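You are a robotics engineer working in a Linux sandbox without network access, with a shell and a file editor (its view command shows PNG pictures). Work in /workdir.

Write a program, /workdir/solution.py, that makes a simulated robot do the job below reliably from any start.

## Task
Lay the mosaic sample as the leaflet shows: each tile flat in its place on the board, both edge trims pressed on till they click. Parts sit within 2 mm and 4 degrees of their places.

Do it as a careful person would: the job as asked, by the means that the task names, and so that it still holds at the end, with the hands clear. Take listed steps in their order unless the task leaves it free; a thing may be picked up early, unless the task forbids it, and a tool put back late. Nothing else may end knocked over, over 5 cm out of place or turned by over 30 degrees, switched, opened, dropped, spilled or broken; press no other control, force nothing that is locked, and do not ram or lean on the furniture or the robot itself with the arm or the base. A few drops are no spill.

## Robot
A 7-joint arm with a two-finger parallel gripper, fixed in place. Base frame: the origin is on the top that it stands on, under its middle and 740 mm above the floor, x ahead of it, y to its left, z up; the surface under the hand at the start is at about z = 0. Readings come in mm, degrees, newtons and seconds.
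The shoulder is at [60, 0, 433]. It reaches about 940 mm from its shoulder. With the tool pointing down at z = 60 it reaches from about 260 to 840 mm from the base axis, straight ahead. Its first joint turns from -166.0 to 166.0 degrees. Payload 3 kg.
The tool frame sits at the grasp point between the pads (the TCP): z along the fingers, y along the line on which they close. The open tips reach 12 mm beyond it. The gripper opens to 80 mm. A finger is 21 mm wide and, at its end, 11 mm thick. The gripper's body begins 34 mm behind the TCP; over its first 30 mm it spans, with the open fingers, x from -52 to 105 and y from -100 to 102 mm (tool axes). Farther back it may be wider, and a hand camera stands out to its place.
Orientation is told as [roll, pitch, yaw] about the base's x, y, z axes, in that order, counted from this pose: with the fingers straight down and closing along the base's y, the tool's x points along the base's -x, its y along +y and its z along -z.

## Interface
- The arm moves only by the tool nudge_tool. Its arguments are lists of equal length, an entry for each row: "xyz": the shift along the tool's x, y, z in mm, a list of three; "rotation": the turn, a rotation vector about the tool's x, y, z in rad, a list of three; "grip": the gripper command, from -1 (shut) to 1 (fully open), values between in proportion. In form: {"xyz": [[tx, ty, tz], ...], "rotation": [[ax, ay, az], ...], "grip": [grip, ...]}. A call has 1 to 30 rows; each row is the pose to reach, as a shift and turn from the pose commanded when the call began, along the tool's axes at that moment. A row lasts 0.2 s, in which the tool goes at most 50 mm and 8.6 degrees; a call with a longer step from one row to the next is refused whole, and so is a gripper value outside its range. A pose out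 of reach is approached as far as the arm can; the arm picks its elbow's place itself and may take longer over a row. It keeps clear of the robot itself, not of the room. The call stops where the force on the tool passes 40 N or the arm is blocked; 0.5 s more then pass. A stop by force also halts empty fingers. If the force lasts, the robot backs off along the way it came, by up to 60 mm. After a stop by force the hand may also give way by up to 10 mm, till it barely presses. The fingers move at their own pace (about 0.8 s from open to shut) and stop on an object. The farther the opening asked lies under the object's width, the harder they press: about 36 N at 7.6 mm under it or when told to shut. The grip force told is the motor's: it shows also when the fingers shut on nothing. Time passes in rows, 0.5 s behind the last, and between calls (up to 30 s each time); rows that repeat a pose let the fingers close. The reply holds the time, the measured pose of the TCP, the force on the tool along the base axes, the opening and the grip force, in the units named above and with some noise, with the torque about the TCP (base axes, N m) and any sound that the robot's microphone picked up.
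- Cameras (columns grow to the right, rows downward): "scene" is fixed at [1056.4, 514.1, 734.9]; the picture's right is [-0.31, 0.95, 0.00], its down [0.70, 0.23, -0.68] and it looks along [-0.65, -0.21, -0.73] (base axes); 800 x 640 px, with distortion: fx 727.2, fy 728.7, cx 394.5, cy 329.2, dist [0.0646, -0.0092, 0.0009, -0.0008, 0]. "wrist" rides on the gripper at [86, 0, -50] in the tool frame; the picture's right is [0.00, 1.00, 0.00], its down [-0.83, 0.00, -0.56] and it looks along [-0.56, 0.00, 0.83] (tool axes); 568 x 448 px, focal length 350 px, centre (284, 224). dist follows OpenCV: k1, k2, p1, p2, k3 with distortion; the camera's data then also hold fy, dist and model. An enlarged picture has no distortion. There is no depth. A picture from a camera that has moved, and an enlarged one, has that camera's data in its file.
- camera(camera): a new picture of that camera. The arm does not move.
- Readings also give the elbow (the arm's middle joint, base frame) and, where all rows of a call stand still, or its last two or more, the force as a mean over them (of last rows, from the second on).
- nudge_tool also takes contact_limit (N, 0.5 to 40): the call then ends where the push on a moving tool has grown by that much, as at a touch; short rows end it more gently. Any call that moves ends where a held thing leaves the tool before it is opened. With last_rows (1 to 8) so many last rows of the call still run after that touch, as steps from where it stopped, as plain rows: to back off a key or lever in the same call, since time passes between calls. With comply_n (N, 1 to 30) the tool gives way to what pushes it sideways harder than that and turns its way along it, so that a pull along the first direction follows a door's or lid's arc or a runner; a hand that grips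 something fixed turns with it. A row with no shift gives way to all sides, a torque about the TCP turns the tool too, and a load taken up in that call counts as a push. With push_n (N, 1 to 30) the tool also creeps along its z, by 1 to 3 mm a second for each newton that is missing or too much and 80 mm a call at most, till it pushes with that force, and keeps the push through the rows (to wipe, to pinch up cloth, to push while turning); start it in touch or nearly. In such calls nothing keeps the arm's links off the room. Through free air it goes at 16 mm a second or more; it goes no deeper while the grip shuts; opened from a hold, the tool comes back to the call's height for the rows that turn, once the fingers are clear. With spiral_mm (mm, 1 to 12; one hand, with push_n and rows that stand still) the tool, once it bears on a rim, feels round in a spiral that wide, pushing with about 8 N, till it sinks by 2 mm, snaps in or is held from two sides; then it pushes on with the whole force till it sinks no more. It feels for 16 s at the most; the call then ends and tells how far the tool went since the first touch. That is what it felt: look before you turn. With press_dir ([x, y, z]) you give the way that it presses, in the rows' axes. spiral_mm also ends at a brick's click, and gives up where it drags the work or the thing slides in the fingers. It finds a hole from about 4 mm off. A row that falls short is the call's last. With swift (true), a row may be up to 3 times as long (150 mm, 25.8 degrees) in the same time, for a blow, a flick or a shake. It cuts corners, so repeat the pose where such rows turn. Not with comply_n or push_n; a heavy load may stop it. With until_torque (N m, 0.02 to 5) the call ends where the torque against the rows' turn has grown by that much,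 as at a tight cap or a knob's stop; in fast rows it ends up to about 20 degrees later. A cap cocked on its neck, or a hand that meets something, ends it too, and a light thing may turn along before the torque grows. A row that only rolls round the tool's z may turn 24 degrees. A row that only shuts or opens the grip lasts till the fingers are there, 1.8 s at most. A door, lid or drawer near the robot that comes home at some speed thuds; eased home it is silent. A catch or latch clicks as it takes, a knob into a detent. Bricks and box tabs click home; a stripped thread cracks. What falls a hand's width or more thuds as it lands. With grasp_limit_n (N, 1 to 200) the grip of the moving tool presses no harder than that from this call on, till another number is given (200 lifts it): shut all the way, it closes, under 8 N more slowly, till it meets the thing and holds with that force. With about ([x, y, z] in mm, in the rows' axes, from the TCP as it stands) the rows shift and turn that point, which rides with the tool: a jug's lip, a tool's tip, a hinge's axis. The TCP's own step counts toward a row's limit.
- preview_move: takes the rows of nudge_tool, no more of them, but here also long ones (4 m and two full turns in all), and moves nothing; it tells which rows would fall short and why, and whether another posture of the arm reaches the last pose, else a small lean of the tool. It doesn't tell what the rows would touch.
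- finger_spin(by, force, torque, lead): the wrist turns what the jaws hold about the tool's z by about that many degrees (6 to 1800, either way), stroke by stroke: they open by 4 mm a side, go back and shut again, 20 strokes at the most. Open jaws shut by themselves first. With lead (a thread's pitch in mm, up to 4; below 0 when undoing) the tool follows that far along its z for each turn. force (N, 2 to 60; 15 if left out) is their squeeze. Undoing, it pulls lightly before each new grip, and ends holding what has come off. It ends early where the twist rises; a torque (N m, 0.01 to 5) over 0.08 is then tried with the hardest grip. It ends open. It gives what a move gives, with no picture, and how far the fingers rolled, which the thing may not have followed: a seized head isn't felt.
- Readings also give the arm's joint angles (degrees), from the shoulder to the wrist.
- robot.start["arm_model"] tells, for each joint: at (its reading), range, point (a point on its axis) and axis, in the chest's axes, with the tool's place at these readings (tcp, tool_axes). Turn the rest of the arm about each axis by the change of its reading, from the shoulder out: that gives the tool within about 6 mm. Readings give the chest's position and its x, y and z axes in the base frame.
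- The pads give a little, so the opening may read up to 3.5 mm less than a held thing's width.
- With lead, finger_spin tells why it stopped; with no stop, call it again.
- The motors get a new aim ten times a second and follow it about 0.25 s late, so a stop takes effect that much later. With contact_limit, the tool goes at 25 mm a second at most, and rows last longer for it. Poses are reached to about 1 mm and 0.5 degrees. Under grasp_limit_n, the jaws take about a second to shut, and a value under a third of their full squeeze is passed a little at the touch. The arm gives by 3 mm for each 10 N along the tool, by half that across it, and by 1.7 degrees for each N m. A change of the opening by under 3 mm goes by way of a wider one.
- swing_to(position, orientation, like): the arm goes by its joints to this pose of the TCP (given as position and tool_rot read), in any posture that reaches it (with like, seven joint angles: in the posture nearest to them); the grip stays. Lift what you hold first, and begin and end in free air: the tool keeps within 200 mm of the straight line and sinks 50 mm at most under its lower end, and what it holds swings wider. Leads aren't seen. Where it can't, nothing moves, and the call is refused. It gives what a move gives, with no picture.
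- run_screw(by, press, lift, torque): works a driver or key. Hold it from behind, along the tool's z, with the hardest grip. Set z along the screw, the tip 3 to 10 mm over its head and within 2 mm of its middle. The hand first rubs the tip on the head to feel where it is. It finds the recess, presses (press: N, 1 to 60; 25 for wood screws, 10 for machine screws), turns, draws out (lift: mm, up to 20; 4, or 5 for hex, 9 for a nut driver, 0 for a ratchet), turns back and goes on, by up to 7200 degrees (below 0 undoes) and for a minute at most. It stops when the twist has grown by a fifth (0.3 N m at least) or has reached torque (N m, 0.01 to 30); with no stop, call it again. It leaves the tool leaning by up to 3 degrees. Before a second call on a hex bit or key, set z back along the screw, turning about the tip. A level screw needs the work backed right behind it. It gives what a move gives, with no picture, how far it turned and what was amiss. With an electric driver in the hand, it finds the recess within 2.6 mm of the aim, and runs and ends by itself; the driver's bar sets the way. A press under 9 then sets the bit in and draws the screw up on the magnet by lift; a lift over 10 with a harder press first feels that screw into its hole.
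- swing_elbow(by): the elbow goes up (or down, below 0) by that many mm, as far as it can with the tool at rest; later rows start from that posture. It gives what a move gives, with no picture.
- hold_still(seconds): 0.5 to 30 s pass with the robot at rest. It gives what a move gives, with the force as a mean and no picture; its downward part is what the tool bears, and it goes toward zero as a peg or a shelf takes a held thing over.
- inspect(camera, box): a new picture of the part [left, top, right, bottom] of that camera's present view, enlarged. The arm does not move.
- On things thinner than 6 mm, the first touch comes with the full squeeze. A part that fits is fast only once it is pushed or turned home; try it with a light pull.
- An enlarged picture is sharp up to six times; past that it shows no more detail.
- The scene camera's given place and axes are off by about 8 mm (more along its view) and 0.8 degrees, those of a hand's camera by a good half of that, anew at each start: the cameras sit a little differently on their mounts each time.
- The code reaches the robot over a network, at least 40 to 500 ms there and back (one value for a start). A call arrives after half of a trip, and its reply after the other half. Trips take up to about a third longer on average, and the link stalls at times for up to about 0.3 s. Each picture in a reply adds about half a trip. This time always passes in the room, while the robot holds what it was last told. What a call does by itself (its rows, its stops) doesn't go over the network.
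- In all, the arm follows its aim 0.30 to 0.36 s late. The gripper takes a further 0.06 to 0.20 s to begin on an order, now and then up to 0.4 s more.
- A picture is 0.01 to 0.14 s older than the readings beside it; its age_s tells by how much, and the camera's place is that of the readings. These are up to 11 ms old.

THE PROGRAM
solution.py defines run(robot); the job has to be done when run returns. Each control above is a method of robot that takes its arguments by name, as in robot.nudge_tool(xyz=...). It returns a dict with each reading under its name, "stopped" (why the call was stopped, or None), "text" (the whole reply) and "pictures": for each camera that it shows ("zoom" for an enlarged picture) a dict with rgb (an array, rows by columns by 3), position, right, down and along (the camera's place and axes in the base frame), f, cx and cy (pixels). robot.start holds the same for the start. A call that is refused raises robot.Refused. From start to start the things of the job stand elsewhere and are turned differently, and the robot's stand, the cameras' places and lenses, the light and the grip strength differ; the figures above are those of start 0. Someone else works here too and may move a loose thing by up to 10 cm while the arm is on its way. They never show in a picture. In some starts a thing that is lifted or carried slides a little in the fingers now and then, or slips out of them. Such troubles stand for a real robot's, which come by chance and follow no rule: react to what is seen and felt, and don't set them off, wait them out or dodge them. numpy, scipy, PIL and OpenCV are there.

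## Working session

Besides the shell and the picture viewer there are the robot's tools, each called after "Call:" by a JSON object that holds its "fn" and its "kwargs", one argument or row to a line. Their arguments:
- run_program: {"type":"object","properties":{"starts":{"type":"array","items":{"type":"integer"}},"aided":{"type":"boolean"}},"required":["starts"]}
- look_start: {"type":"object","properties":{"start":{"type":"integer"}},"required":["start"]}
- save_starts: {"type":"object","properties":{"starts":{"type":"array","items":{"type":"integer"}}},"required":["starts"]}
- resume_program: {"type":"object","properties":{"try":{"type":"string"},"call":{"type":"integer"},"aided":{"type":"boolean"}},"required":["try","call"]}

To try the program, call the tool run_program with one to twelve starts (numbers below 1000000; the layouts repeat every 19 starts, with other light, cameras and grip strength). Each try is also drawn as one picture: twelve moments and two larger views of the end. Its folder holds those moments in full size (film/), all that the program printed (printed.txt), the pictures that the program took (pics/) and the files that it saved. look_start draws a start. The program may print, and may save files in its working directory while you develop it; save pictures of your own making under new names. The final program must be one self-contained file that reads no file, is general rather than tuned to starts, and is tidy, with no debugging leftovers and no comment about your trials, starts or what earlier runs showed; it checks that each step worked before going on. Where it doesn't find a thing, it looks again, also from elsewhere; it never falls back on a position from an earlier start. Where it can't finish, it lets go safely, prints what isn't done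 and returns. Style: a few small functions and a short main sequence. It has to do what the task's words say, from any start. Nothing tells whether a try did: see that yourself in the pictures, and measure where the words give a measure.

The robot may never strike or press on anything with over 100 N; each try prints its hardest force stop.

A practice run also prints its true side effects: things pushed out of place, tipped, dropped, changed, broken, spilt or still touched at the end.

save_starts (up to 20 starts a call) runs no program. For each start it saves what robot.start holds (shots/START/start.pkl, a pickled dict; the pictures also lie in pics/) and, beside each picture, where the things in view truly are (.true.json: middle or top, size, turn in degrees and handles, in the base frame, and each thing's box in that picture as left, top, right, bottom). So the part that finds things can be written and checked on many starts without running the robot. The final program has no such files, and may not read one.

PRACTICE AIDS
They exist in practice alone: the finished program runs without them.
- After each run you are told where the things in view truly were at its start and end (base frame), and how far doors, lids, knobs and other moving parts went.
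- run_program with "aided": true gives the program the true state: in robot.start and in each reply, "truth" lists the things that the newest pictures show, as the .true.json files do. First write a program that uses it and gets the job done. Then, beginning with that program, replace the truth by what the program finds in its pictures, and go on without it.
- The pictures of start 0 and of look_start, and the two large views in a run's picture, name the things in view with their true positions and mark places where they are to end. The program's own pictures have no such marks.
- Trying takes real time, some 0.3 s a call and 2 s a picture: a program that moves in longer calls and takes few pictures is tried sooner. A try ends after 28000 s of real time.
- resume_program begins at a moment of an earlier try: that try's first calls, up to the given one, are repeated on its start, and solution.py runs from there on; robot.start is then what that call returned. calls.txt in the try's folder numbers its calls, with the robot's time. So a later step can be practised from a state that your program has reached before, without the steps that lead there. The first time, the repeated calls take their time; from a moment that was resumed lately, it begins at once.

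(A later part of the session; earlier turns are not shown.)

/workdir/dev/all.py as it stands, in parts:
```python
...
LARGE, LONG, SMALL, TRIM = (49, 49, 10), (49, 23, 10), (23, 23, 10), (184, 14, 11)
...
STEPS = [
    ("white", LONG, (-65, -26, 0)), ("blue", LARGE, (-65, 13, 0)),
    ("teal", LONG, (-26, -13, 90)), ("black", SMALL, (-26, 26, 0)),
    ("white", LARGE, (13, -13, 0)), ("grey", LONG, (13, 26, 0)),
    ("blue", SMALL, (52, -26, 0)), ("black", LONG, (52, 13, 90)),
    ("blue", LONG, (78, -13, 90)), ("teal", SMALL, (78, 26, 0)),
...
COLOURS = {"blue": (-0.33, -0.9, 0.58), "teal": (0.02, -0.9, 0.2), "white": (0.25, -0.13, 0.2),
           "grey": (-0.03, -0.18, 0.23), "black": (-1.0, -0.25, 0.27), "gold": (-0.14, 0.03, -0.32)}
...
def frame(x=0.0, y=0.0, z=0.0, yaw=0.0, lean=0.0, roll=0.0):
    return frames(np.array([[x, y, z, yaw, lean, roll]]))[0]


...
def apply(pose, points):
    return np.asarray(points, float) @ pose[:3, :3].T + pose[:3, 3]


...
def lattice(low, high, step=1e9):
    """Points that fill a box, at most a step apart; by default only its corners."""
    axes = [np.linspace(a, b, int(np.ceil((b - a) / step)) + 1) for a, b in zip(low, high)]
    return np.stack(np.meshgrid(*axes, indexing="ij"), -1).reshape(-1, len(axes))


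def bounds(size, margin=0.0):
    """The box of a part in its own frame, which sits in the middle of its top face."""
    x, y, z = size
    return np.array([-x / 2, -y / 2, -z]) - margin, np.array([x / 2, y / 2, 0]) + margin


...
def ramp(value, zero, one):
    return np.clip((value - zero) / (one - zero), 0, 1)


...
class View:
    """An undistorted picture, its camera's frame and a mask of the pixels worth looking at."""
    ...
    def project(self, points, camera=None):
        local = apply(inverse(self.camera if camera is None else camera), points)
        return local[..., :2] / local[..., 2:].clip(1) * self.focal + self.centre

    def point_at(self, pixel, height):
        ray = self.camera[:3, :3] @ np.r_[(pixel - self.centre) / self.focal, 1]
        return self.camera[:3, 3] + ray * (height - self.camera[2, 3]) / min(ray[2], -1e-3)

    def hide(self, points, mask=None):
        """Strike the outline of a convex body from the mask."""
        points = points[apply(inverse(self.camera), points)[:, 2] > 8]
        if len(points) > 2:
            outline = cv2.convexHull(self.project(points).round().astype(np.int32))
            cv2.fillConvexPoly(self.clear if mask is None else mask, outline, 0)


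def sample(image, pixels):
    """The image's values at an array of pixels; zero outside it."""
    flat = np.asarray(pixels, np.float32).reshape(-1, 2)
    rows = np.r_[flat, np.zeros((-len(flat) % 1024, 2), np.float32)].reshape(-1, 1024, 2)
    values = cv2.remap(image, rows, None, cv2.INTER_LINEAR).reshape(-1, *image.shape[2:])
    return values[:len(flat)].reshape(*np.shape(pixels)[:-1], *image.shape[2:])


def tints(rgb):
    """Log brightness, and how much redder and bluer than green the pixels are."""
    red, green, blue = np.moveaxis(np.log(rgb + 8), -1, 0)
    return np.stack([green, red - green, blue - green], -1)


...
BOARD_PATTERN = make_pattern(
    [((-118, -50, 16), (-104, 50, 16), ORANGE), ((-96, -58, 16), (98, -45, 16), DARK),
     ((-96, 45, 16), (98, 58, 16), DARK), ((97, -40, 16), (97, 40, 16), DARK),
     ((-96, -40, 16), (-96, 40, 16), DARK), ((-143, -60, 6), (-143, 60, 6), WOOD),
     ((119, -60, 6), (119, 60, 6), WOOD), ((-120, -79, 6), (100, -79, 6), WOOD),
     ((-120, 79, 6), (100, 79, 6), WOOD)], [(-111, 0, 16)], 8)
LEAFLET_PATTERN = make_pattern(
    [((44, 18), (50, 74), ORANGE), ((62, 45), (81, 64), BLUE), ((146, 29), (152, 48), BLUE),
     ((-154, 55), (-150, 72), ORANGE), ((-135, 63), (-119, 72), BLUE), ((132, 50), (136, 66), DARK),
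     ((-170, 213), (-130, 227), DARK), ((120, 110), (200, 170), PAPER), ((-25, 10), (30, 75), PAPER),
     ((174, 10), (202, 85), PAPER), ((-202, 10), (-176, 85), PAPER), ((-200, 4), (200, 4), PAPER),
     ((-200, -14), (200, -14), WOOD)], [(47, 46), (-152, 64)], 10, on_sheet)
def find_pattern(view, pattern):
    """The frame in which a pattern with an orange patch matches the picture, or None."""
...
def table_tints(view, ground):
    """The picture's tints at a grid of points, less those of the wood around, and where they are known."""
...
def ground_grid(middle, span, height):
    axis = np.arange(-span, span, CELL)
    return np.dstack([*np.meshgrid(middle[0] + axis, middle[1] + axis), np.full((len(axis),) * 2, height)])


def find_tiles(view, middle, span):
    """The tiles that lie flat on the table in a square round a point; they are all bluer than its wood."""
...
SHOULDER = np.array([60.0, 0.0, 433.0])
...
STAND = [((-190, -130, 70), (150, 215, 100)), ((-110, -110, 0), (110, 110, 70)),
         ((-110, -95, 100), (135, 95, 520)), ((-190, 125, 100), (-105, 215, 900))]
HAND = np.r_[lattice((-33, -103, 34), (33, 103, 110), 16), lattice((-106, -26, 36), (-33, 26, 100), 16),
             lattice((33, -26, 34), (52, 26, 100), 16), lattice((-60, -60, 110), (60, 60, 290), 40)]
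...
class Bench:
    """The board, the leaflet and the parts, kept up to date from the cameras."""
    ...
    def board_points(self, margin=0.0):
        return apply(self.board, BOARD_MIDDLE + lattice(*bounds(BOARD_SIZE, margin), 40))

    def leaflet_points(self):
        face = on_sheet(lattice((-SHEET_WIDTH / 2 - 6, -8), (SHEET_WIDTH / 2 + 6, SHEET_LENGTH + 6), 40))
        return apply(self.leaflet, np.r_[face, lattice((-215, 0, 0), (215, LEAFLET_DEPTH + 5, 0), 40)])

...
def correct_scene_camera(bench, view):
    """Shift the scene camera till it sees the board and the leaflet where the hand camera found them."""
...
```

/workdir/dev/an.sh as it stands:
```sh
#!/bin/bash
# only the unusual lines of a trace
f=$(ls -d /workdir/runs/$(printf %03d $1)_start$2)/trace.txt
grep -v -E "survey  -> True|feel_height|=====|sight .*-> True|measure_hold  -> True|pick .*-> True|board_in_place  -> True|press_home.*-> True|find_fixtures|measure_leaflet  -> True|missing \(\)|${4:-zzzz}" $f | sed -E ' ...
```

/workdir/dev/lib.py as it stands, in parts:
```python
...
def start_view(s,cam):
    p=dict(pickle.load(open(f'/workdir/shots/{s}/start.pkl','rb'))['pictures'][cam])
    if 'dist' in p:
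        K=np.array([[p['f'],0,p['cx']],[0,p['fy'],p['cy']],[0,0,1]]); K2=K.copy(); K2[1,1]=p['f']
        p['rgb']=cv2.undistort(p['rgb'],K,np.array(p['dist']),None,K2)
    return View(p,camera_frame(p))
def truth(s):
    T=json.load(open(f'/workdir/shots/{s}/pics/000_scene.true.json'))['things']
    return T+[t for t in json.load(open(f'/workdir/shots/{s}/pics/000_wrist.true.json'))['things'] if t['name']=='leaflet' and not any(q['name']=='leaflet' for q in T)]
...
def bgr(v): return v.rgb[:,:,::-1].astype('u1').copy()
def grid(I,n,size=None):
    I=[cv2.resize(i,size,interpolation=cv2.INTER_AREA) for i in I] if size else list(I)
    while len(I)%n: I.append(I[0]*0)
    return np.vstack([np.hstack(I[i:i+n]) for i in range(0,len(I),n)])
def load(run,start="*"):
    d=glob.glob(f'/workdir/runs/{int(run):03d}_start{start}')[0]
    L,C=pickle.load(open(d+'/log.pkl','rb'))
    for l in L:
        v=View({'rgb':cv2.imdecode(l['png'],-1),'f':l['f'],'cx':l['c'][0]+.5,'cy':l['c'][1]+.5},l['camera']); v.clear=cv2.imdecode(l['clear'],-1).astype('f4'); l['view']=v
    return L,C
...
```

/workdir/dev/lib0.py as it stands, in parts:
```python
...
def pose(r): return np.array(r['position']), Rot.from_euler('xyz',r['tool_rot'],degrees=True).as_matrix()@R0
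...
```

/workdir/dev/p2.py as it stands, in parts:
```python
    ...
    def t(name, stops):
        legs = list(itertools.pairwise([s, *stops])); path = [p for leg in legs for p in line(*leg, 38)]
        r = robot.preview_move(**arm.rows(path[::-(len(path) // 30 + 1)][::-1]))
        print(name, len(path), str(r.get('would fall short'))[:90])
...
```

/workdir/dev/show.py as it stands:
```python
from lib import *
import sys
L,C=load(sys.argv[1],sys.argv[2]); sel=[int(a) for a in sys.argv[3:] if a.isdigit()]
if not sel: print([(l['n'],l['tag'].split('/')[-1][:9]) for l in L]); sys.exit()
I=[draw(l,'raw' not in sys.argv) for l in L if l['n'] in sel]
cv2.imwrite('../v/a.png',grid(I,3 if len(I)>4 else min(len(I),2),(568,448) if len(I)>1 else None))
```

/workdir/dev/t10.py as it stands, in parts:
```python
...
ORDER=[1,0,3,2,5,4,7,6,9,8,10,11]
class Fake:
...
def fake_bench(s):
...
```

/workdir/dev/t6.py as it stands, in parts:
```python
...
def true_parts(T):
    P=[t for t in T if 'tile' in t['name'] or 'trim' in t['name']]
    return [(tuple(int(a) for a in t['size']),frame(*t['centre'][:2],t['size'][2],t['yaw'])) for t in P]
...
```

```bash
cd /workdir/dev; cat t6.py | head -40; python3 show.py 18 15 | cut -c1-900; ./an.sh 18 15 170 | head -40
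```

```text
from lib import *
import time,sys
def true_parts(T):
    P=[t for t in T if 'tile' in t['name'] or 'trim' in t['name']]
    return [(tuple(int(a) for a in t['size']),frame(*t['centre'][:2],t['size'][2],t['yaw'])) for t in P]
names=['blueL','white','blackS','teal','grey','whiteL','black','blueS','tealS','blue','trim','trim']
I=[]
if __name__=='__main__':
  for s in range(19):
    v=start_view(s,'scene'); T=truth(s); B=find_pattern(v,BOARD_PATTERN); Lf=find_pattern(v,LEAFLET_PATTERN)
    v.hide(apply(B@frame(*BOARD_MIDDLE),lattice(*bounds(BOARD_SIZE,4))))
    v.hide(apply(Lf,np.r_[on_sheet([(-215,-6),(215,-6),(-215,300),(215,300)]),[(-215,195,0),(215,195,0)]]))
    v.hide(lattice((-195,-135,65),(155,220,105)))
    [v.hide(lattice(*b,50)) for b in STAND]
    t=time.time(); F=find_parts(v,B[:3,3],560); t=time.time()-t
    D=B@inverse(true_board(T)); P=true_parts(T); out=''; used=set()
    for n,(size,pose) in zip(names,P):
        p=D@pose; d=[np.linalg.norm(f.pose[:2,3]-p[:2,3]) if f.size==size else 1e9 for f in F]; k=int(np.argmin(d))
        if d[k]>28: out+=' MISS:'+n
        else: used.add(k); out+=' %.2f'%F[k].score
    print(s,'%.1fs'%t,out,'| extra',[(f.size[:2],round(f.score,2)) for k,f in enumerate(F) if k not in used])
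    I.append(cv2.resize(np.dstack([v.dbg[0]*255,v.dbg[1]*200,v.dbg[1]*255]).astype('u1')[::-1],(400,400),interpolation=cv2.INTER_AREA))
  cv2.imwrite('../v/a.png',grid(I,5))
[(2, 'find_fixt'), (7, 'measure_b'), (10, 'measure_b'), (13, 'measure_b'), (18, 'measure_b'), (21, 'measure_b'), (24, 'measure_b'), (27, 'measure_b'), (32, 'measure_b'), (37, 'measure_l'), (42, 'survey'), (43, 'survey'), (48, 'survey'), (49, 'survey'), (68, 'survey'), (69, 'survey'), (72, 'survey'), (73, 'survey'), (76, 'survey'), (77, 'survey'), (80, 'keep_reco'), (84, 'sight'), (87, 'sight'), (107, 'measure_h'), (111, 'board_in_'), (122, 'held'), (137, 'keep_reco'), (140, 'sight'), (146, 'sight'), (154, 'measure_h'), (159, 'board_in_'), (176, 'held'), (191, 'keep_reco'), (194, 'sight'), (197, 'sight'), (204, 'measure_h'), (209, 'board_in_'), (213, 'held'), (226, 'keep_reco'), (230, 'sight'), (233, 'sight'), (241, 'measure_h'), (245, 'board_in_'), (249, 'held'), (264, 'keep_reco'), (267, 'sight'), (275, 'measure_h'), (279, 'board_in_'), (287, 'held'), (300, 'keep_reco'), (303, 'sight'),
 32 37 measure_board 1 -> True ([ 1.1 -0.44 1.24 -2.39 4.56 3.69 -0.9 0.21 0.14] 0.74 8 4) [4.6]
 37 52 noted 10 missing (white large tile gold edge trim)
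 41 64 swing (-11.50 -50.20 46.30 173.70 42.80 54.50 -29.50)
 42 65 noted 8 missing (white large tile)
 43 65 noted 10 missing (white large tile)
 48 78 noted 3 missing (white large tile)
 49 78 noted 10 missing (white large tile)
 50 78 preview row 27, 28, 29 (row 27: the arm would meet the robot's body; short by 17.0 mm and 0.0 degrees; no clear postur
 51 78 preview row 17, 18 (row 17: the arm would meet the robot's body; short by 24.0 mm and 0.0 degrees; no clear posture re
 52 78 preview row 17, 18 (row 17: the arm would meet the robot's body; short by 17.0 mm and 0.0 degrees; no clear posture re
 53 78 preview row 21, 22 (row 21: the arm would meet the robot's body; short by 10.0 mm and 0.0 degrees; no clear posture re
 54 78 preview row 17, 18 (row 17: the arm would meet the robot's body; short by 5.0 mm and 0.0 degrees; no clear posture rea
 54 78 go [222.86 147.24 300. 185.35 0. ] -> False 
 55 78 preview row 17 (row 17: the arm would meet the robot's body; short by 37.0 mm and 0.0 degrees; no clear posture reache
 56 78 preview row 19, 20 (row 19: the arm would meet the robot's body; short by 5.0 mm and 0.0 degrees; no clear posture rea
 57 78 preview row 20 (row 20: the arm would meet the robot's body; short by 37.0 mm and 0.0 degrees; no clear posture reache
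 58 78 preview row 24, 25 (row 24: the arm would meet the robot's body; short by 4.0 mm and 0.0 degrees; no clear posture rea
 59 78 preview row 20 (row 20: the arm would meet the robot's body; short by 22.0 mm and 0.0 degrees; no clear posture reache
 59 78 go [204.86 195.78 300. 215.35 0. ] -> False 
 60 78 preview row 24, 25 (row 24: the arm would meet the robot's body; short by 11.0 mm and 0.0 degrees
 61 78 preview row 15 (row 15: the arm would meet the robot's body; short by 9.0 mm and 0.0 degrees
 62 78 preview row 16 (row 16: the arm would meet the robot's body; short by 12.0 mm and 0.0 degrees
 63 78 preview row 19 (row 19: the arm would meet the robot's body; short by 10.0 mm and 0.0 degrees
 64 78 preview row 16 (row 16: the arm would meet the robot's body; short by 12.0 mm and 0.0 degrees
 64 78 go [305.07 54.5 300. 155.35 0. ] -> False 
 68 90 noted 5 missing (white large tile)
 69 90 noted 10 missing (white large tile)
 72 96 noted 6 missing (white large tile)
 73 96 noted 8 missing (white large tile)
 136 180 swing (94.20 -0.50 -55.60 163.50 -2.10 16.80 37.10)
 141 186 preview row 14, 15, 16 (row 14: the arm would meet the robot's body; short by 2.0 mm and 5.0 degrees
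 142 186 preview row 17, 18, 19 (row 17: the arm would meet the robot's body; short by 2.0 mm and 8.0 degrees
 190 255 swing (93.30 -0.50 -54.80 163.40 -1.20 16.80 36.30)
 309 418 STOP pick the held thing left the tool (233.50 154.40 57.30) (0.10 -0.30 -0.30) 0.10
 309 420 pick grey long tile G[232.6 153.6 14.5 212.5 0. ] o40.87327580536834 -> False 
 315 432 change_on_board grey long tile -> None 0.17 
 329 459 fit_freely grey long tile [232.8 149.6 10. 16.2 0. 0. ] -> [233.1 149.4 9.8 16.6 0. -1.5] (0.54 3) [4.1]
 329 459 find_dropped grey long tile -> None [5.0]
 571 768 STOP place the force on the tool changed by as much (401.80 277.40 40.40) (-0.10 0.10 0.20) 13.60
 588 795 press_home gold edge trim -> False ((6.00 6.20 5.90) ) 
```

Call:
{"fn": "save_starts", "kwargs": {
  "starts": [19,20,21,22,23,24,25,26,27,28,29,30,31,32,33,34,35,36,37,38]
}}

```text
shots/19: start.pkl, pics/000_scene.true.json, pics/000_wrist.true.json
shots/20: start.pkl, pics/000_scene.true.json, pics/000_wrist.true.json
shots/21: start.pkl, pics/000_scene.true.json, pics/000_wrist.true.json
shots/22: start.pkl, pics/000_scene.true.json, pics/000_wrist.true.json
shots/23: start.pkl, pics/000_scene.true.json, pics/000_wrist.true.json
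shots/24: start.pkl, pics/000_scene.true.json, pics/000_wrist.true.json
shots/25: start.pkl, pics/000_scene.true.json, pics/000_wrist.true.json
shots/26: start.pkl, pics/000_scene.true.json, pics/000_wrist.true.json
shots/27: start.pkl, pics/000_scene.true.json, pics/000_wrist.true.json
shots/28: start.pkl, pics/000_scene.true.json, pics/000_wrist.true.json
shots/29: start.pkl, pics/000_scene.true.json, pics/000_wrist.true.json
shots/30: start.pkl, pics/000_scene.true.json, pics/000_wrist.true.json
shots/31: start.pkl, pics/000_scene.true.json, pics/000_wrist.true.json
shots/32: start.pkl, pics/000_scene.true.json, pics/000_wrist.true.json
shots/33: start.pkl, pics/000_scene.true.json, pics/000_wrist.true.json
shots/34: start.pkl, pics/000_scene.true.json, pics/000_wrist.true.json
shots/35: start.pkl, pics/000_scene.true.json, pics/000_wrist.true.json
shots/36: start.pkl, pics/000_scene.true.json, pics/000_wrist.true.json
shots/37: start.pkl, pics/000_scene.true.json, pics/000_wrist.true.json
shots/38: start.pkl, pics/000_scene.true.json, pics/000_wrist.true.json
```

Call:
{"fn": "save_starts", "kwargs": {
  "starts": [39,40,41,42,43,44,45,46,47,48,49,50,51,52,53,54,55,56,57,58]
}}

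```text
shots/39: start.pkl, pics/000_scene.true.json, pics/000_wrist.true.json
shots/40: start.pkl, pics/000_scene.true.json, pics/000_wrist.true.json
shots/41: start.pkl, pics/000_scene.true.json, pics/000_wrist.true.json
shots/42: start.pkl, pics/000_scene.true.json, pics/000_wrist.true.json
shots/43: start.pkl, pics/000_scene.true.json, pics/000_wrist.true.json
shots/44: start.pkl, pics/000_scene.true.json, pics/000_wrist.true.json
shots/45: start.pkl, pics/000_scene.true.json, pics/000_wrist.true.json
shots/46: start.pkl, pics/000_scene.true.json, pics/000_wrist.true.json
shots/47: start.pkl, pics/000_scene.true.json, pics/000_wrist.true.json
shots/48: start.pkl, pics/000_scene.true.json, pics/000_wrist.true.json
shots/49: start.pkl, pics/000_scene.true.json, pics/000_wrist.true.json
shots/50: start.pkl, pics/000_scene.true.json, pics/000_wrist.true.json
shots/51: start.pkl, pics/000_scene.true.json, pics/000_wrist.true.json
shots/52: start.pkl, pics/000_scene.true.json, pics/000_wrist.true.json
shots/53: start.pkl, pics/000_scene.true.json, pics/000_wrist.true.json
shots/54: start.pkl, pics/000_scene.true.json, pics/000_wrist.true.json
shots/55: start.pkl, pics/000_scene.true.json, pics/000_wrist.true.json
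shots/56: start.pkl, pics/000_scene.true.json, pics/000_wrist.true.json
shots/57: start.pkl, pics/000_scene.true.json, pics/000_wrist.true.json
shots/58: start.pkl, pics/000_scene.true.json, pics/000_wrist.true.json
```

```bash
cd /workdir/dev; python3 - <<'E'
from lib import *
I=[cv2.resize(bgr(start_view(s,'scene')),(250,200),interpolation=cv2.INTER_AREA) for s in range(19,59)]
for s,i in zip(range(19,59),I): cv2.putText(i,str(s),(3,14),0,.5,(0,0,255),2)
cv2.imwrite('../v/a.png',grid(I,8))
for s in (0,19,38,57):
    T=truth(s); print(s,[(t['name'][:5],np.round(t['centre'][:2]).tolist()) for t in T][:5])
E
```

```text
0 [('sampl', [448.0, 270.0]), ('large', [603.0, 480.0]), ('long ', [624.0, 313.0]), ('small', [551.0, 418.0]), ('long ', [235.0, 47.0])]
19 [('sampl', [448.0, 270.0]), ('large', [603.0, 480.0]), ('long ', [624.0, 313.0]), ('small', [551.0, 418.0]), ('long ', [235.0, 47.0])]
38 [('sampl', [448.0, 270.0]), ('large', [603.0, 480.0]), ('long ', [624.0, 313.0]), ('small', [551.0, 418.0]), ('long ', [235.0, 47.0])]
57 [('sampl', [448.0, 270.0]), ('large', [603.0, 480.0]), ('long ', [624.0, 312.0]), ('small', [551.0, 417.0]), ('long ', [235.0, 47.0])]
```

View /workdir/v/a.png

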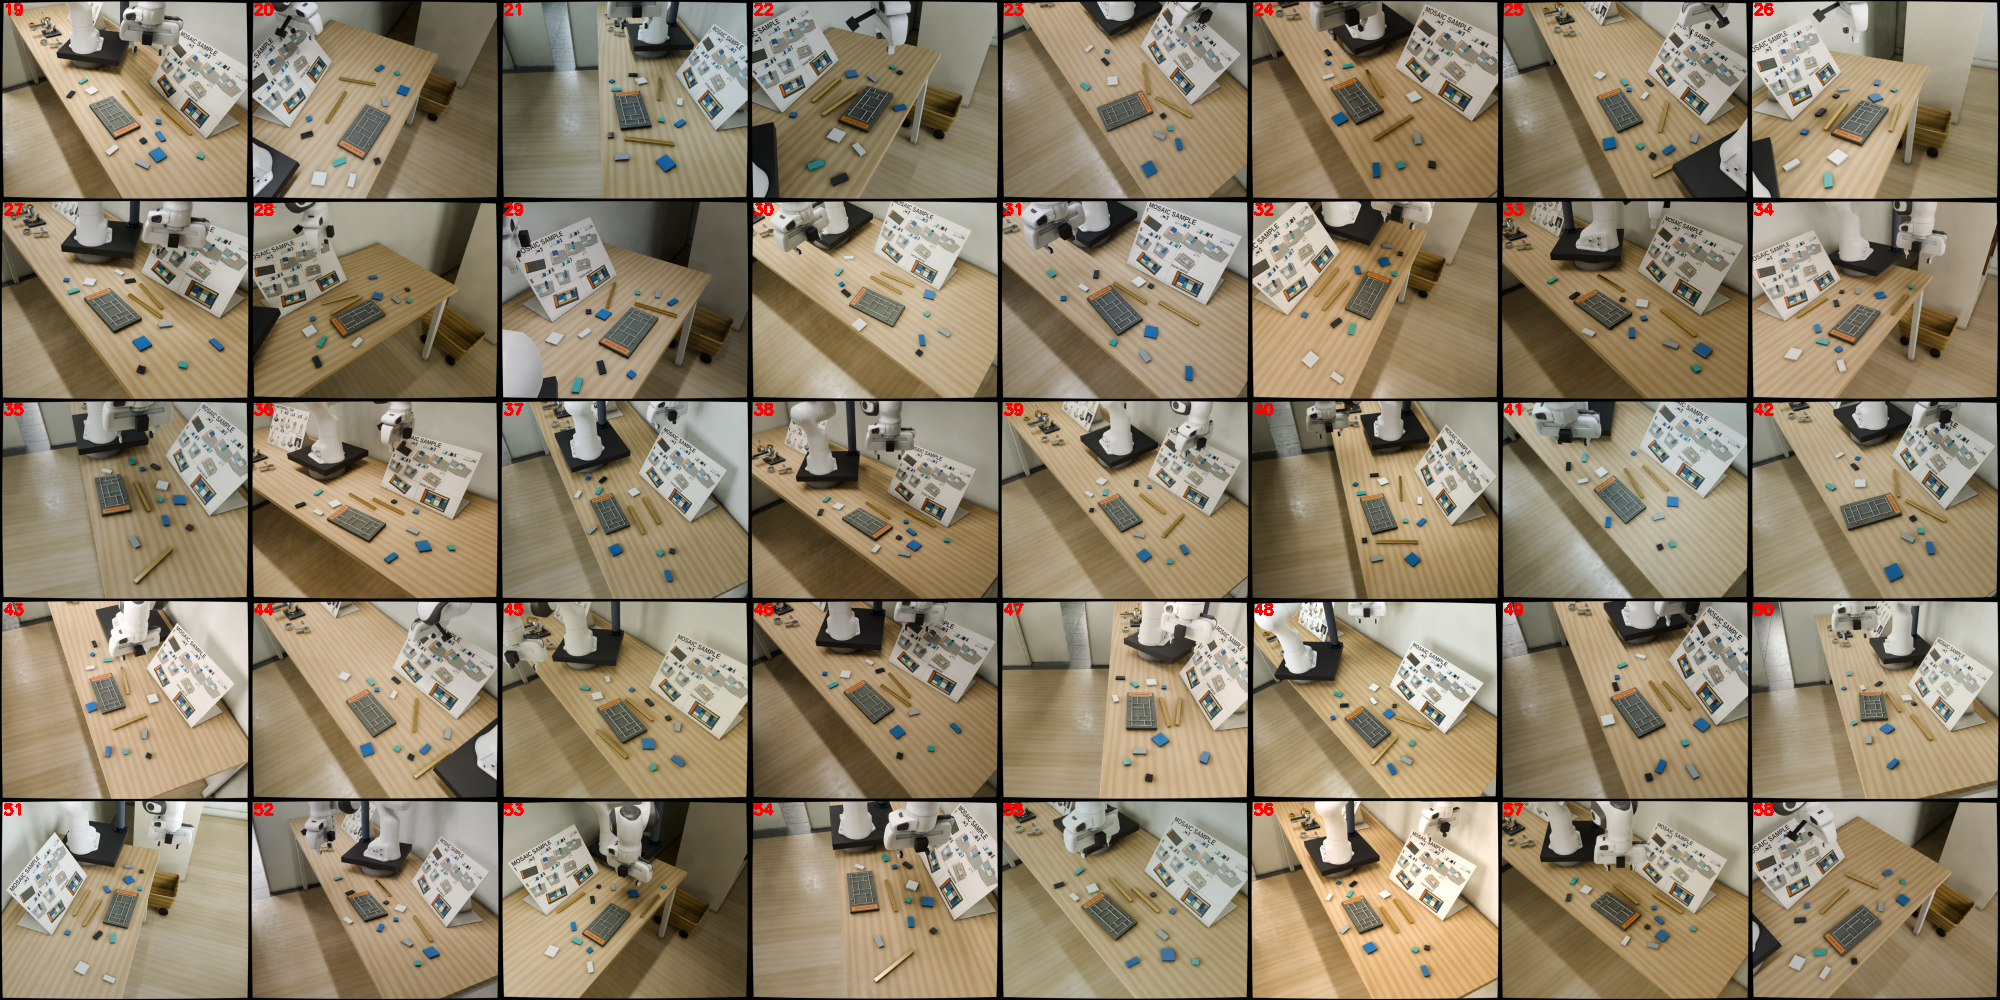

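```bash
cd /workdir/dev; cat > ds.py <<'E'
# dataset of views with true part poses
from t10 import *
import lib
D=[]
for s in range(59):
    b=Bench(Fake(s)); T=truth(s); T0=truth(s%19); P=true_parts(T if len(true_parts(T))==12 else T0)
    v=start_view(s,'scene'); v.clear*= (v.rgb.sum(2)>0); v.clear=cv2.erode(v.clear,np.ones((5,5),'u1'))
    for box in STAND: v.hide(lattice(*box,50))
    hand=b.arm.hand; joints=[SHOULDER,b.arm.reply['elbow'],apply(hand,(0,0,230))]
    for link in itertools.pairwise(joints): v.hide(np.concatenate([lattice(np.subtract(e,80),np.add(e,80)) for e in link]))
    v.hide(apply(hand,HAND))
    fb=fake_bench(s%19); b.board,b.leaflet=fb.board,fb.leaflet
    B=find_pattern(v,BOARD_PATTERN); db=v.dbg; Lf=find_pattern(v,LEAFLET_PATTERN); dl=v.dbg
    if B is None or Lf is None: print(s,'pattern fail',db,dl)
    correct_scene_camera(b,v)
    v.hide(b.leaflet_points()); v.hide(b.board_points(3))
    D.append(dict(tag=f's{s}',cam='scene',view=v,middle=b.middle,span=540,parts=[P[k] for k in ORDER],laid=[False]*12))
pickle.dump([{**d,'view':(d['view'].rgb.astype('u1'),d['view'].clear.astype('u1'),d['view'].focal,d['view'].centre,d['view'].camera)} for d in D],open('ds_scene.pkl','wb'))
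E
time python3 ds.py; python3 - <<'E'
from lib import *
L,C=load(18,15)
l=[l for l in L if l['n']==48][0]; print(l.keys()); print(l['truth'][:3] if l['truth'] else None)
E
```

```text
dict_keys(['n', 'tag', 'cam', 'hand', 'width', 'truth', 'board', 'leaflet', 'mount', 'err', 'held', 'in_hand', 'part', 'parts', 'png', 'clear', 'f', 'c', 'camera', 'sightings', 'view'])
[{'name': 'sample board', 'centre': [400.0, 230.0, 11.0], 'size': [228.0, 124.0, 22.0], 'yaw': -177.0, 'tilt': 0, 'foot_top_z': [0.0, 22.0]}, {'name': 'large mosaic tile', 'centre': [205.0, 276.0, 5.0], 'size': [49.0, 49.0, 10.0], 'yaw': 51.0, 'tilt': 0, 'foot_top_z': [0.0, 10.0]}, {'name': 'long mosaic tile', 'centre': [663.0, 382.0, 5.0], 'size': [49.0, 23.0, 10.0], 'yaw': -129.0, 'tilt': 0, 'foot_top_z': [0.0, 10.0]}]
real	4m3.227s
user	3m53.261s
sys	0m4.788s
```

```bash
cd /workdir/dev; cat > ds2.py <<'E'
from t10 import *
D=[]
for d in sorted(glob.glob('../runs/*/log.pkl')):
    run,s=d.split('/')[2].split('_start')
    if int(run)<13 or int(run) in (14,16,17): continue
    L,C=load(run,s); fb=fake_bench(int(s)%19)
    for l in L:
        if l['cam']!='wrist' or not l['truth'] or l['tag'].split('/')[-1] not in ('survey','sight'): continue
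        P=[(tuple(int(a) for a in t['size']),frame(*t['centre'][:2],t['size'][2],t['yaw'])) for t in l['truth'] if ('tile' in t['name'] or 'trim' in t['name']) and t['centre'][2]<7]
        parts=[]
        for p in fb.parts:
            c=[q for q in P if q[0]==p.size and np.linalg.norm(q[1][:2,3]-p.pose[:2,3])<3]
            parts.append(c[0] if c else None)
        parts+=[q for q in P if not any(q is r for r in parts)]
        v=l['view']; mid=v.point_at(v.centre,0)
        D.append(dict(tag=f'{int(run)}/{s}/{l["n"]}',cam=l['tag'].split('/')[-1],view=(v.rgb.astype('u1'),v.clear.astype('u1'),v.focal,v.centre,v.camera),middle=mid,span=400 if 'survey' in l['tag'] else 240,parts=parts))
pickle.dump(D,open('ds_wrist.pkl','wb')); print(len(D))
E
python3 ds2.py
cat > ev.py <<'E'
from lib import *
import sys
from multiprocessing import Pool
def mk(d):
    rgb,clear,f,c,cam=d['view']; v=View({'rgb':rgb,'f':f,'cx':c[0]+.5,'cy':c[1]+.5},cam); v.clear=clear.astype('f4'); return v
def one(d):
    v=mk(d); F=find_tiles(v,d['middle'],d['span']); used=set(); out=[]
    for i,p in enumerate(d['parts']):
        if p is None or p[0]==TRIM: continue
        ring=apply(p[1],lattice(*bounds(p[0],5),5)); vis=sample(v.clear,v.project(ring)).mean()>.97 and abs(p[1][:2,3]-d['middle'][:2]).max()<d['span']-40
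        dist=[np.linalg.norm(f.pose[:2,3]-p[1][:2,3]) for f in F]; k=int(np.argmin(dist)) if F else None
        if F and dist[k]<20: used.add(k); out.append((d['tag'],d['cam'],i,vis,F[k].score if F[k].size==p[0] else -F[k].score,F[k].tint,dist[k],np.linalg.norm(p[1][:3,3]-v.camera[:3,3])))
        elif vis: out.append((d['tag'],d['cam'],i,vis,0,None,0,np.linalg.norm(p[1][:3,3]-v.camera[:3,3])))
    return out,[(d['tag'],f.size[:2],round(f.score,2),f.pose[:2,3].round(),f.tint) for k,f in enumerate(F) if k not in used and f.whole and f.score>.75]
if __name__=='__main__':
    cv2.setNumThreads(1)
    D=pickle.load(open('ds_scene.pkl','rb'))+pickle.load(open('ds_wrist.pkl','rb'))
    R=Pool(2).map(one,D,4); O=[o for r in R for o in r[0]]; X=[x for r in R for x in r[1]]
    pickle.dump((O,X),open('ev.pkl','wb'))
    for cam in ('scene','survey','sight'):
        print(cam)
        for i in range(10):
            s=np.array([o[4] for o in O if o[1]==cam and o[2]==i and o[3]])
            print('  %-6s %s n%d missed %d wrongsize %d <.8: %d  p10 %.2f med %.2f'%(STEPS[i][0],STEPS[i][1][:2],len(s),(s==0).sum(),(s<0).sum(),((s>0)&(s<.8)).sum(),np.percentile(s,10),np.median(s)))
    print('extras',len(X),'>.8',sum(x[2]>.8 for x in X))
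E
time python3 ev.py
```

```text
277
scene
  white  (49, 23) n55 missed 0 wrongsize 0 <.8: 0  p10 0.97 med 0.99
  blue   (49, 49) n57 missed 0 wrongsize 0 <.8: 1  p10 0.90 med 0.95
  teal   (49, 23) n53 missed 0 wrongsize 0 <.8: 0  p10 0.90 med 0.96
  black  (23, 23) n59 missed 0 wrongsize 0 <.8: 0  p10 0.93 med 0.98
  white  (49, 49) n57 missed 0 wrongsize 0 <.8: 1  p10 0.98 med 0.99
  grey   (49, 23) n59 missed 0 wrongsize 0 <.8: 0  p10 0.98 med 1.00
  blue   (23, 23) n58 missed 0 wrongsize 0 <.8: 0  p10 0.91 med 0.96
  black  (49, 23) n56 missed 0 wrongsize 0 <.8: 0  p10 0.92 med 0.97
  blue   (49, 23) n59 missed 0 wrongsize 2 <.8: 0  p10 0.91 med 0.97
  teal   (23, 23) n59 missed 0 wrongsize 0 <.8: 0  p10 0.92 med 0.98
survey
  white  (49, 23) n8 missed 0 wrongsize 0 <.8: 0  p10 0.96 med 0.99
  blue   (49, 49) n10 missed 0 wrongsize 0 <.8: 0  p10 0.97 med 0.99
  teal   (49, 23) n7 missed 0 wrongsize 0 <.8: 0  p10 0.99 med 1.00
  black  (23, 23) n10 missed 0 wrongsize 0 <.8: 0  p10 0.92 med 0.96
  white  (49, 49) n6 missed 1 wrongsize 0 <.8: 1  p10 0.32 med 0.97
  grey   (49, 23) n8 missed 0 wrongsize 0 <.8: 0  p10 0.99 med 1.00
  blue   (23, 23) n6 missed 0 wrongsize 0 <.8: 0  p10 0.99 med 1.00
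  black  (49, 23) n5 missed 0 wrongsize 0 <.8: 0  p10 0.97 med 0.99
  blue   (49, 23) n8 missed 0 wrongsize 1 <.8: 0  p10 0.41 med 0.99
  teal   (23, 23) n5 missed 0 wrongsize 0 <.8: 0  p10 0.99 med 0.99
sight
  white  (49, 23) n17 missed 0 wrongsize 0 <.8: 0  p10 1.00 med 1.00
  blue   (49, 49) n31 missed 0 wrongsize 0 <.8: 0  p10 0.98 med 1.00
  teal   (49, 23) n14 missed 0 wrongsize 0 <.8: 0  p10 0.97 med 0.99
  black  (23, 23) n18 missed 0 wrongsize 0 <.8: 0  p10 0.99 med 1.00
  white  (49, 49) n17 missed 0 wrongsize 0 <.8: 0  p10 0.99 med 1.00
  grey   (49, 23) n35 missed 0 wrongsize 0 <.8: 0  p10 0.99 med 1.00
  blue   (23, 23) n19 missed 0 wrongsize 0 <.8: 0  p10 0.99 med 0.99
  black  (49, 23) n38 missed 0 wrongsize 0 <.8: 0  p10 0.98 med 1.00
  blue   (49, 23) n28 missed 0 wrongsize 0 <.8: 0  p10 0.97 med 0.99
  teal   (23, 23) n37 missed 0 wrongsize 0 <.8: 0  p10 0.98 med 1.00
extras 27 >.8 21
real	1m19.083s
user	2m31.425s
sys	0m2.489s
```

```bash
cd /workdir/dev; python3 - <<'E'
from ev import *
O,X=pickle.load(open('ev.pkl','rb'))
for o in O:
    if o[3] and o[4]<.85: print(o)
for x in X: print(x)
print()
for cam in (['scene'],['survey','sight']):
  for c in COLOURS:
    t=np.array([o[5] for o in O if o[1] in cam and o[2]<10 and STEPS[o[2]][0]==c and o[4]>.6]) 
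    if len(t): print(cam[0],c,len(t),'min',t.min(0),'p5',np.percentile(t,5,0),'med',np.median(t,0),'p95',np.percentile(t,95,0),'max',t.max(0),'b-r min %.2f'%(t[:,2]-t[:,1]).min())
# white long against grey long in one view
W={o[0]:o[5] for o in O if o[2]==0 and o[4]>.6}; Gy={o[0]:o[5] for o in O if o[2]==5 and o[4]>.6}
d=np.array([W[k][0]-Gy[k][0] for k in W if k in Gy]); print('white-grey',len(d),np.sort(d)[:8])
E
```

```text
('s2', 'scene', 1, np.True_, 0.8456363677978516, array([-0.29, -0.65,  0.6 ], dtype=float32), np.float64(1.9970498538061432), np.float64(1159.8214168819648))
('s2', 'scene', 8, np.True_, -0.9019510746002197, array([-0.25, -0.62,  0.59], dtype=float32), np.float64(6.639914470121315), np.float64(1104.670926543663))
('s3', 'scene', 2, np.True_, 0.8404937982559204, array([ 0.04, -1.16,  0.33], dtype=float32), np.float64(0.05710678118656639), np.float64(1163.3357264365472))
('s15', 'scene', 4, np.True_, 0.7962902188301086, array([ 0.16, -0.07,  0.12], dtype=float32), np.float64(0.6389835493790452), np.float64(935.1541582467856))
('s20', 'scene', 1, np.True_, 0.8479200601577759, array([-0.37, -1.6 ,  0.72], dtype=float32), np.float64(7.063905237318212), np.float64(1094.4194450093585))
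('s22', 'scene', 1, np.True_, 0.8002294898033142, array([-0.29, -0.72,  0.64], dtype=float32), np.float64(1.9600354118082817), np.float64(1147.5301457073183))
('s28', 'scene', 1, np.True_, 0.785528302192688, array([-0.25, -0.78,  0.71], dtype=float32), np.float64(3.6170298395312157), np.float64(1058.881271548434))
('s28', 'scene', 8, np.True_, -0.8770306706428528, array([-0.3 , -0.54,  0.62], dtype=float32), np.float64(3.593108258797868), np.float64(1190.9565195171392))
('s34', 'scene', 9, np.True_, 0.8152645230293274, array([ 0.08, -0.9 ,  0.31], dtype=float32), np.float64(6.117012567499195), np.float64(1240.5448097489825))
('s35', 'scene', 2, np.True_, 0.836639940738678, array([-0.02, -1.77,  0.32], dtype=float32), np.float64(2.5356297673788877), np.float64(1171.952755922033))
('18/15/42', 'survey', 4, np.True_, 0.6471788883209229, array([ 0.15, -0.07,  0.11], dtype=float32), np.float64(3.3589007943686813), np.float64(595.3886213032978))
('18/15/48', 'survey', 4, np.True_, 0, None, 0, np.float64(405.24624529497316))
('18/15/48', 'survey', 8, np.True_, -0.8640234470367432, array([-0.02, -0.12,  0.18], dtype=float32), np.float64(13.7424283873468), np.float64(350.7078679812637))
('s1', (23, 23), 0.78, array([181.,  76.]), array([ 0.14, -0.12,  0.17], dtype=float32))
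('s3', (49, 23), 0.79, array([ 203., -244.]), array([-1.75, -0.1 ,  0.15], dtype=float32))
('s8', (49, 49), 0.77, array([ 198., -337.]), array([-1.62, -0.12,  0.15], dtype=float32))
('s8', (23, 23), 0.85, array([ 158., -349.]), array([-0.43, -0.13,  0.15], dtype=float32))
('s8', (23, 23), 0.83, array([  86., -176.]), array([-0.96, -0.16,  0.24], dtype=float32))
('s24', (49, 23), 0.85, array([-180., -453.]), array([-0.47, -0.1 ,  0.12], dtype=float32))
('s26', (49, 23), 0.92, array([528.,  58.]), array([ 0.3 , -0.09,  0.21], dtype=float32))
('s45', (23, 23), 0.78, array([ 141., -243.]), array([ 0.1 , -0.11,  0.2 ], dtype=float32))
('s57', (49, 23), 0.8, array([784., 798.]), array([-0.01, -0.11,  0.18], dtype=float32))
('13/2/153', (23, 23), 0.89, array([673., -26.]), array([-0.01, -0.32,  0.44], dtype=float32))
('13/7/378', (23, 23), 0.85, array([627., 508.]), array([-0.26, -0.71,  0.58], dtype=float32))
('15/1/296', (23, 23), 0.97, array([366., -27.]), array([-0.51, -0.74,  0.69], dtype=float32))
('15/1/312', (23, 23), 0.94, array([371., -27.]), array([-0.42, -0.47,  0.4 ], dtype=float32))
('15/1/331', (23, 23), 0.93, array([372., -28.]), array([-0.4 , -0.42,  0.39], dtype=float32))
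('15/1/373', (23, 23), 0.96, array([368., -27.]), array([-0.44, -0.45,  0.46], dtype=float32))
('15/1/423', (23, 23), 0.95, array([362., -25.]), array([-0.4 , -0.45,  0.46], dtype=float32))
('15/1/473', (23, 23), 0.95, array([358., -22.]), array([-0.4 , -0.44,  0.47], dtype=float32))
('15/1/525', (23, 23), 0.94, array([360., -22.]), array([-0.41, -0.44,  0.47], dtype=float32))
('15/1/579', (23, 23), 0.95, array([358., -21.]), array([-0.37, -0.46,  0.47], dtype=float32))
('15/1/629', (23, 23), 0.95, array([354., -21.]), array([-0.4 , -0.46,  0.49], dtype=float32))
('15/1/679', (23, 23), 0.95, array([354., -20.]), array([-0.49, -0.47,  0.5 ], dtype=float32))
('15/1/737', (23, 23), 0.97, array([363., -24.]), array([-0.75, -0.57,  0.43], dtype=float32))
('15/1/1692', (23, 23), 0.85, array([353., -17.]), array([-0.36, -0.45,  0.48], dtype=float32))
('18/12/43', (23, 23), 0.82, array([ 255., -199.]), array([-0.53, -0.14,  0.14], dtype=float32))
('18/15/42', (23, 23), 0.79, array([241., 162.]), array([-0.03, -0.12,  0.14], dtype=float32))
('18/15/48', (23, 23), 0.85, array([1128.,  438.]), array([-0.74, -0.16,  0.12], dtype=float32))
('18/2/112', (23, 23), 0.83, array([ 808., -246.]), array([ 0.05, -0.18,  0.24], dtype=float32))

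scene blue 175 min [-0.54 -1.64  0.44] p5 [-0.45 -1.46  0.48] med [-0.33 -0.95  0.62] p95 [-0.2  -0.54  0.72] max [-0.1  -0.39  0.81] b-r min 0.84
scene teal 118 min [-0.08 -1.8   0.12] p5 [-0.01 -1.27  0.15] med [ 0.04 -0.85  0.22] p95 [ 0.1  -0.53  0.31] max [ 0.12 -0.48  0.39] b-r min 0.62
scene white 117 min [ 0.16 -0.2   0.12] p5 [ 0.2  -0.17  0.15] med [ 0.28 -0.13  0.21] p95 [ 0.38 -0.1   0.32] max [ 0.45 -0.07  0.34] b-r min 0.19
scene grey 59 min [-0.04 -0.25  0.16] p5 [-0.   -0.22  0.2 ] med [ 0.04 -0.19  0.26] p95 [ 0.11 -0.15  0.33] max [ 0.12 -0.14  0.39] b-r min 0.30
scene black 118 min [-1.53 -0.41  0.16] p5 [-1.38 -0.32  0.18] med [-1.04 -0.23  0.27] p95 [-0.7  -0.16  0.37] max [-0.51 -0.13  0.44] b-r min 0.29
survey blue 125 min [-0.75 -1.76  0.22] p5 [-0.58 -1.33  0.49] med [-0.35 -0.91  0.59] p95 [-0.25 -0.6   0.69] max [ 0.11 -0.15  0.76] b-r min 0.36
survey teal 80 min [-0.3  -1.33  0.11] p5 [-0.05 -1.19  0.16] med [ 0.06 -0.75  0.21] p95 [ 0.14 -0.51  0.28] max [ 0.18 -0.42  0.33] b-r min 0.61
survey white 52 min [ 0.12 -0.18  0.11] p5 [ 0.17 -0.17  0.14] med [ 0.24 -0.13  0.21] p95 [ 0.4  -0.08  0.3 ] max [ 0.43 -0.07  0.35] b-r min 0.18
survey grey 56 min [-0.17 -0.24  0.19] p5 [-0.03 -0.23  0.21] med [ 0.02 -0.19  0.24] p95 [ 0.07 -0.16  0.33] max [ 0.21 -0.14  0.35] b-r min 0.33
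survey black 93 min [-1.51 -0.35  0.14] p5 [-1.33 -0.3   0.18] med [-0.95 -0.23  0.24] p95 [-0.5  -0.16  0.36] max [ 0.11 -0.08  0.4 ] b-r min 0.22
white-grey 64 [0.13 0.14 0.15 0.16 0.16 0.17 0.17 0.18]
```

```bash
cd /workdir/dev; python3 - <<'E'
from ev import *
D=pickle.load(open('ds_scene.pkl','rb'))+pickle.load(open('ds_wrist.pkl','rb'))
I=[]
for d in D:
    if d['tag'] in ('18/15/48','18/15/42','s15','s41'):
        v=mk(d); g=ground_grid(d['middle'],d['span'],10.); t,clear=table_tints(v,g)
        raw=sample(tints(v.rgb),v.project(g)); print(d['tag'],'wood r-b pct',np.percentile((raw[...,1]-raw[...,2])[clear],[10,30,50,70,90]))
        im=cv2.resize(sample(v.rgb,v.project(g))[...,::-1].astype('u1'),(450,450),interpolation=cv2.INTER_AREA)
        m=cv2.resize(cv2.applyColorMap(np.uint8(255*ramp(t[...,2]-t[...,1],-.1,.3))*clear,cv2.COLORMAP_JET),(450,450),interpolation=cv2.INTER_AREA)
        I.append(np.vstack([im,m]))
cv2.imwrite('../v/a.png',np.hstack(I))
E
```

```text
s15 wood r-b pct [0.15 0.2  0.25 0.3  0.42]
s41 wood r-b pct [0.1  0.17 0.21 0.26 0.4 ]
18/15/42 wood r-b pct [0.11 0.14 0.17 0.2  0.33]
18/15/48 wood r-b pct [0.11 0.14 0.17 0.2  0.26]
```

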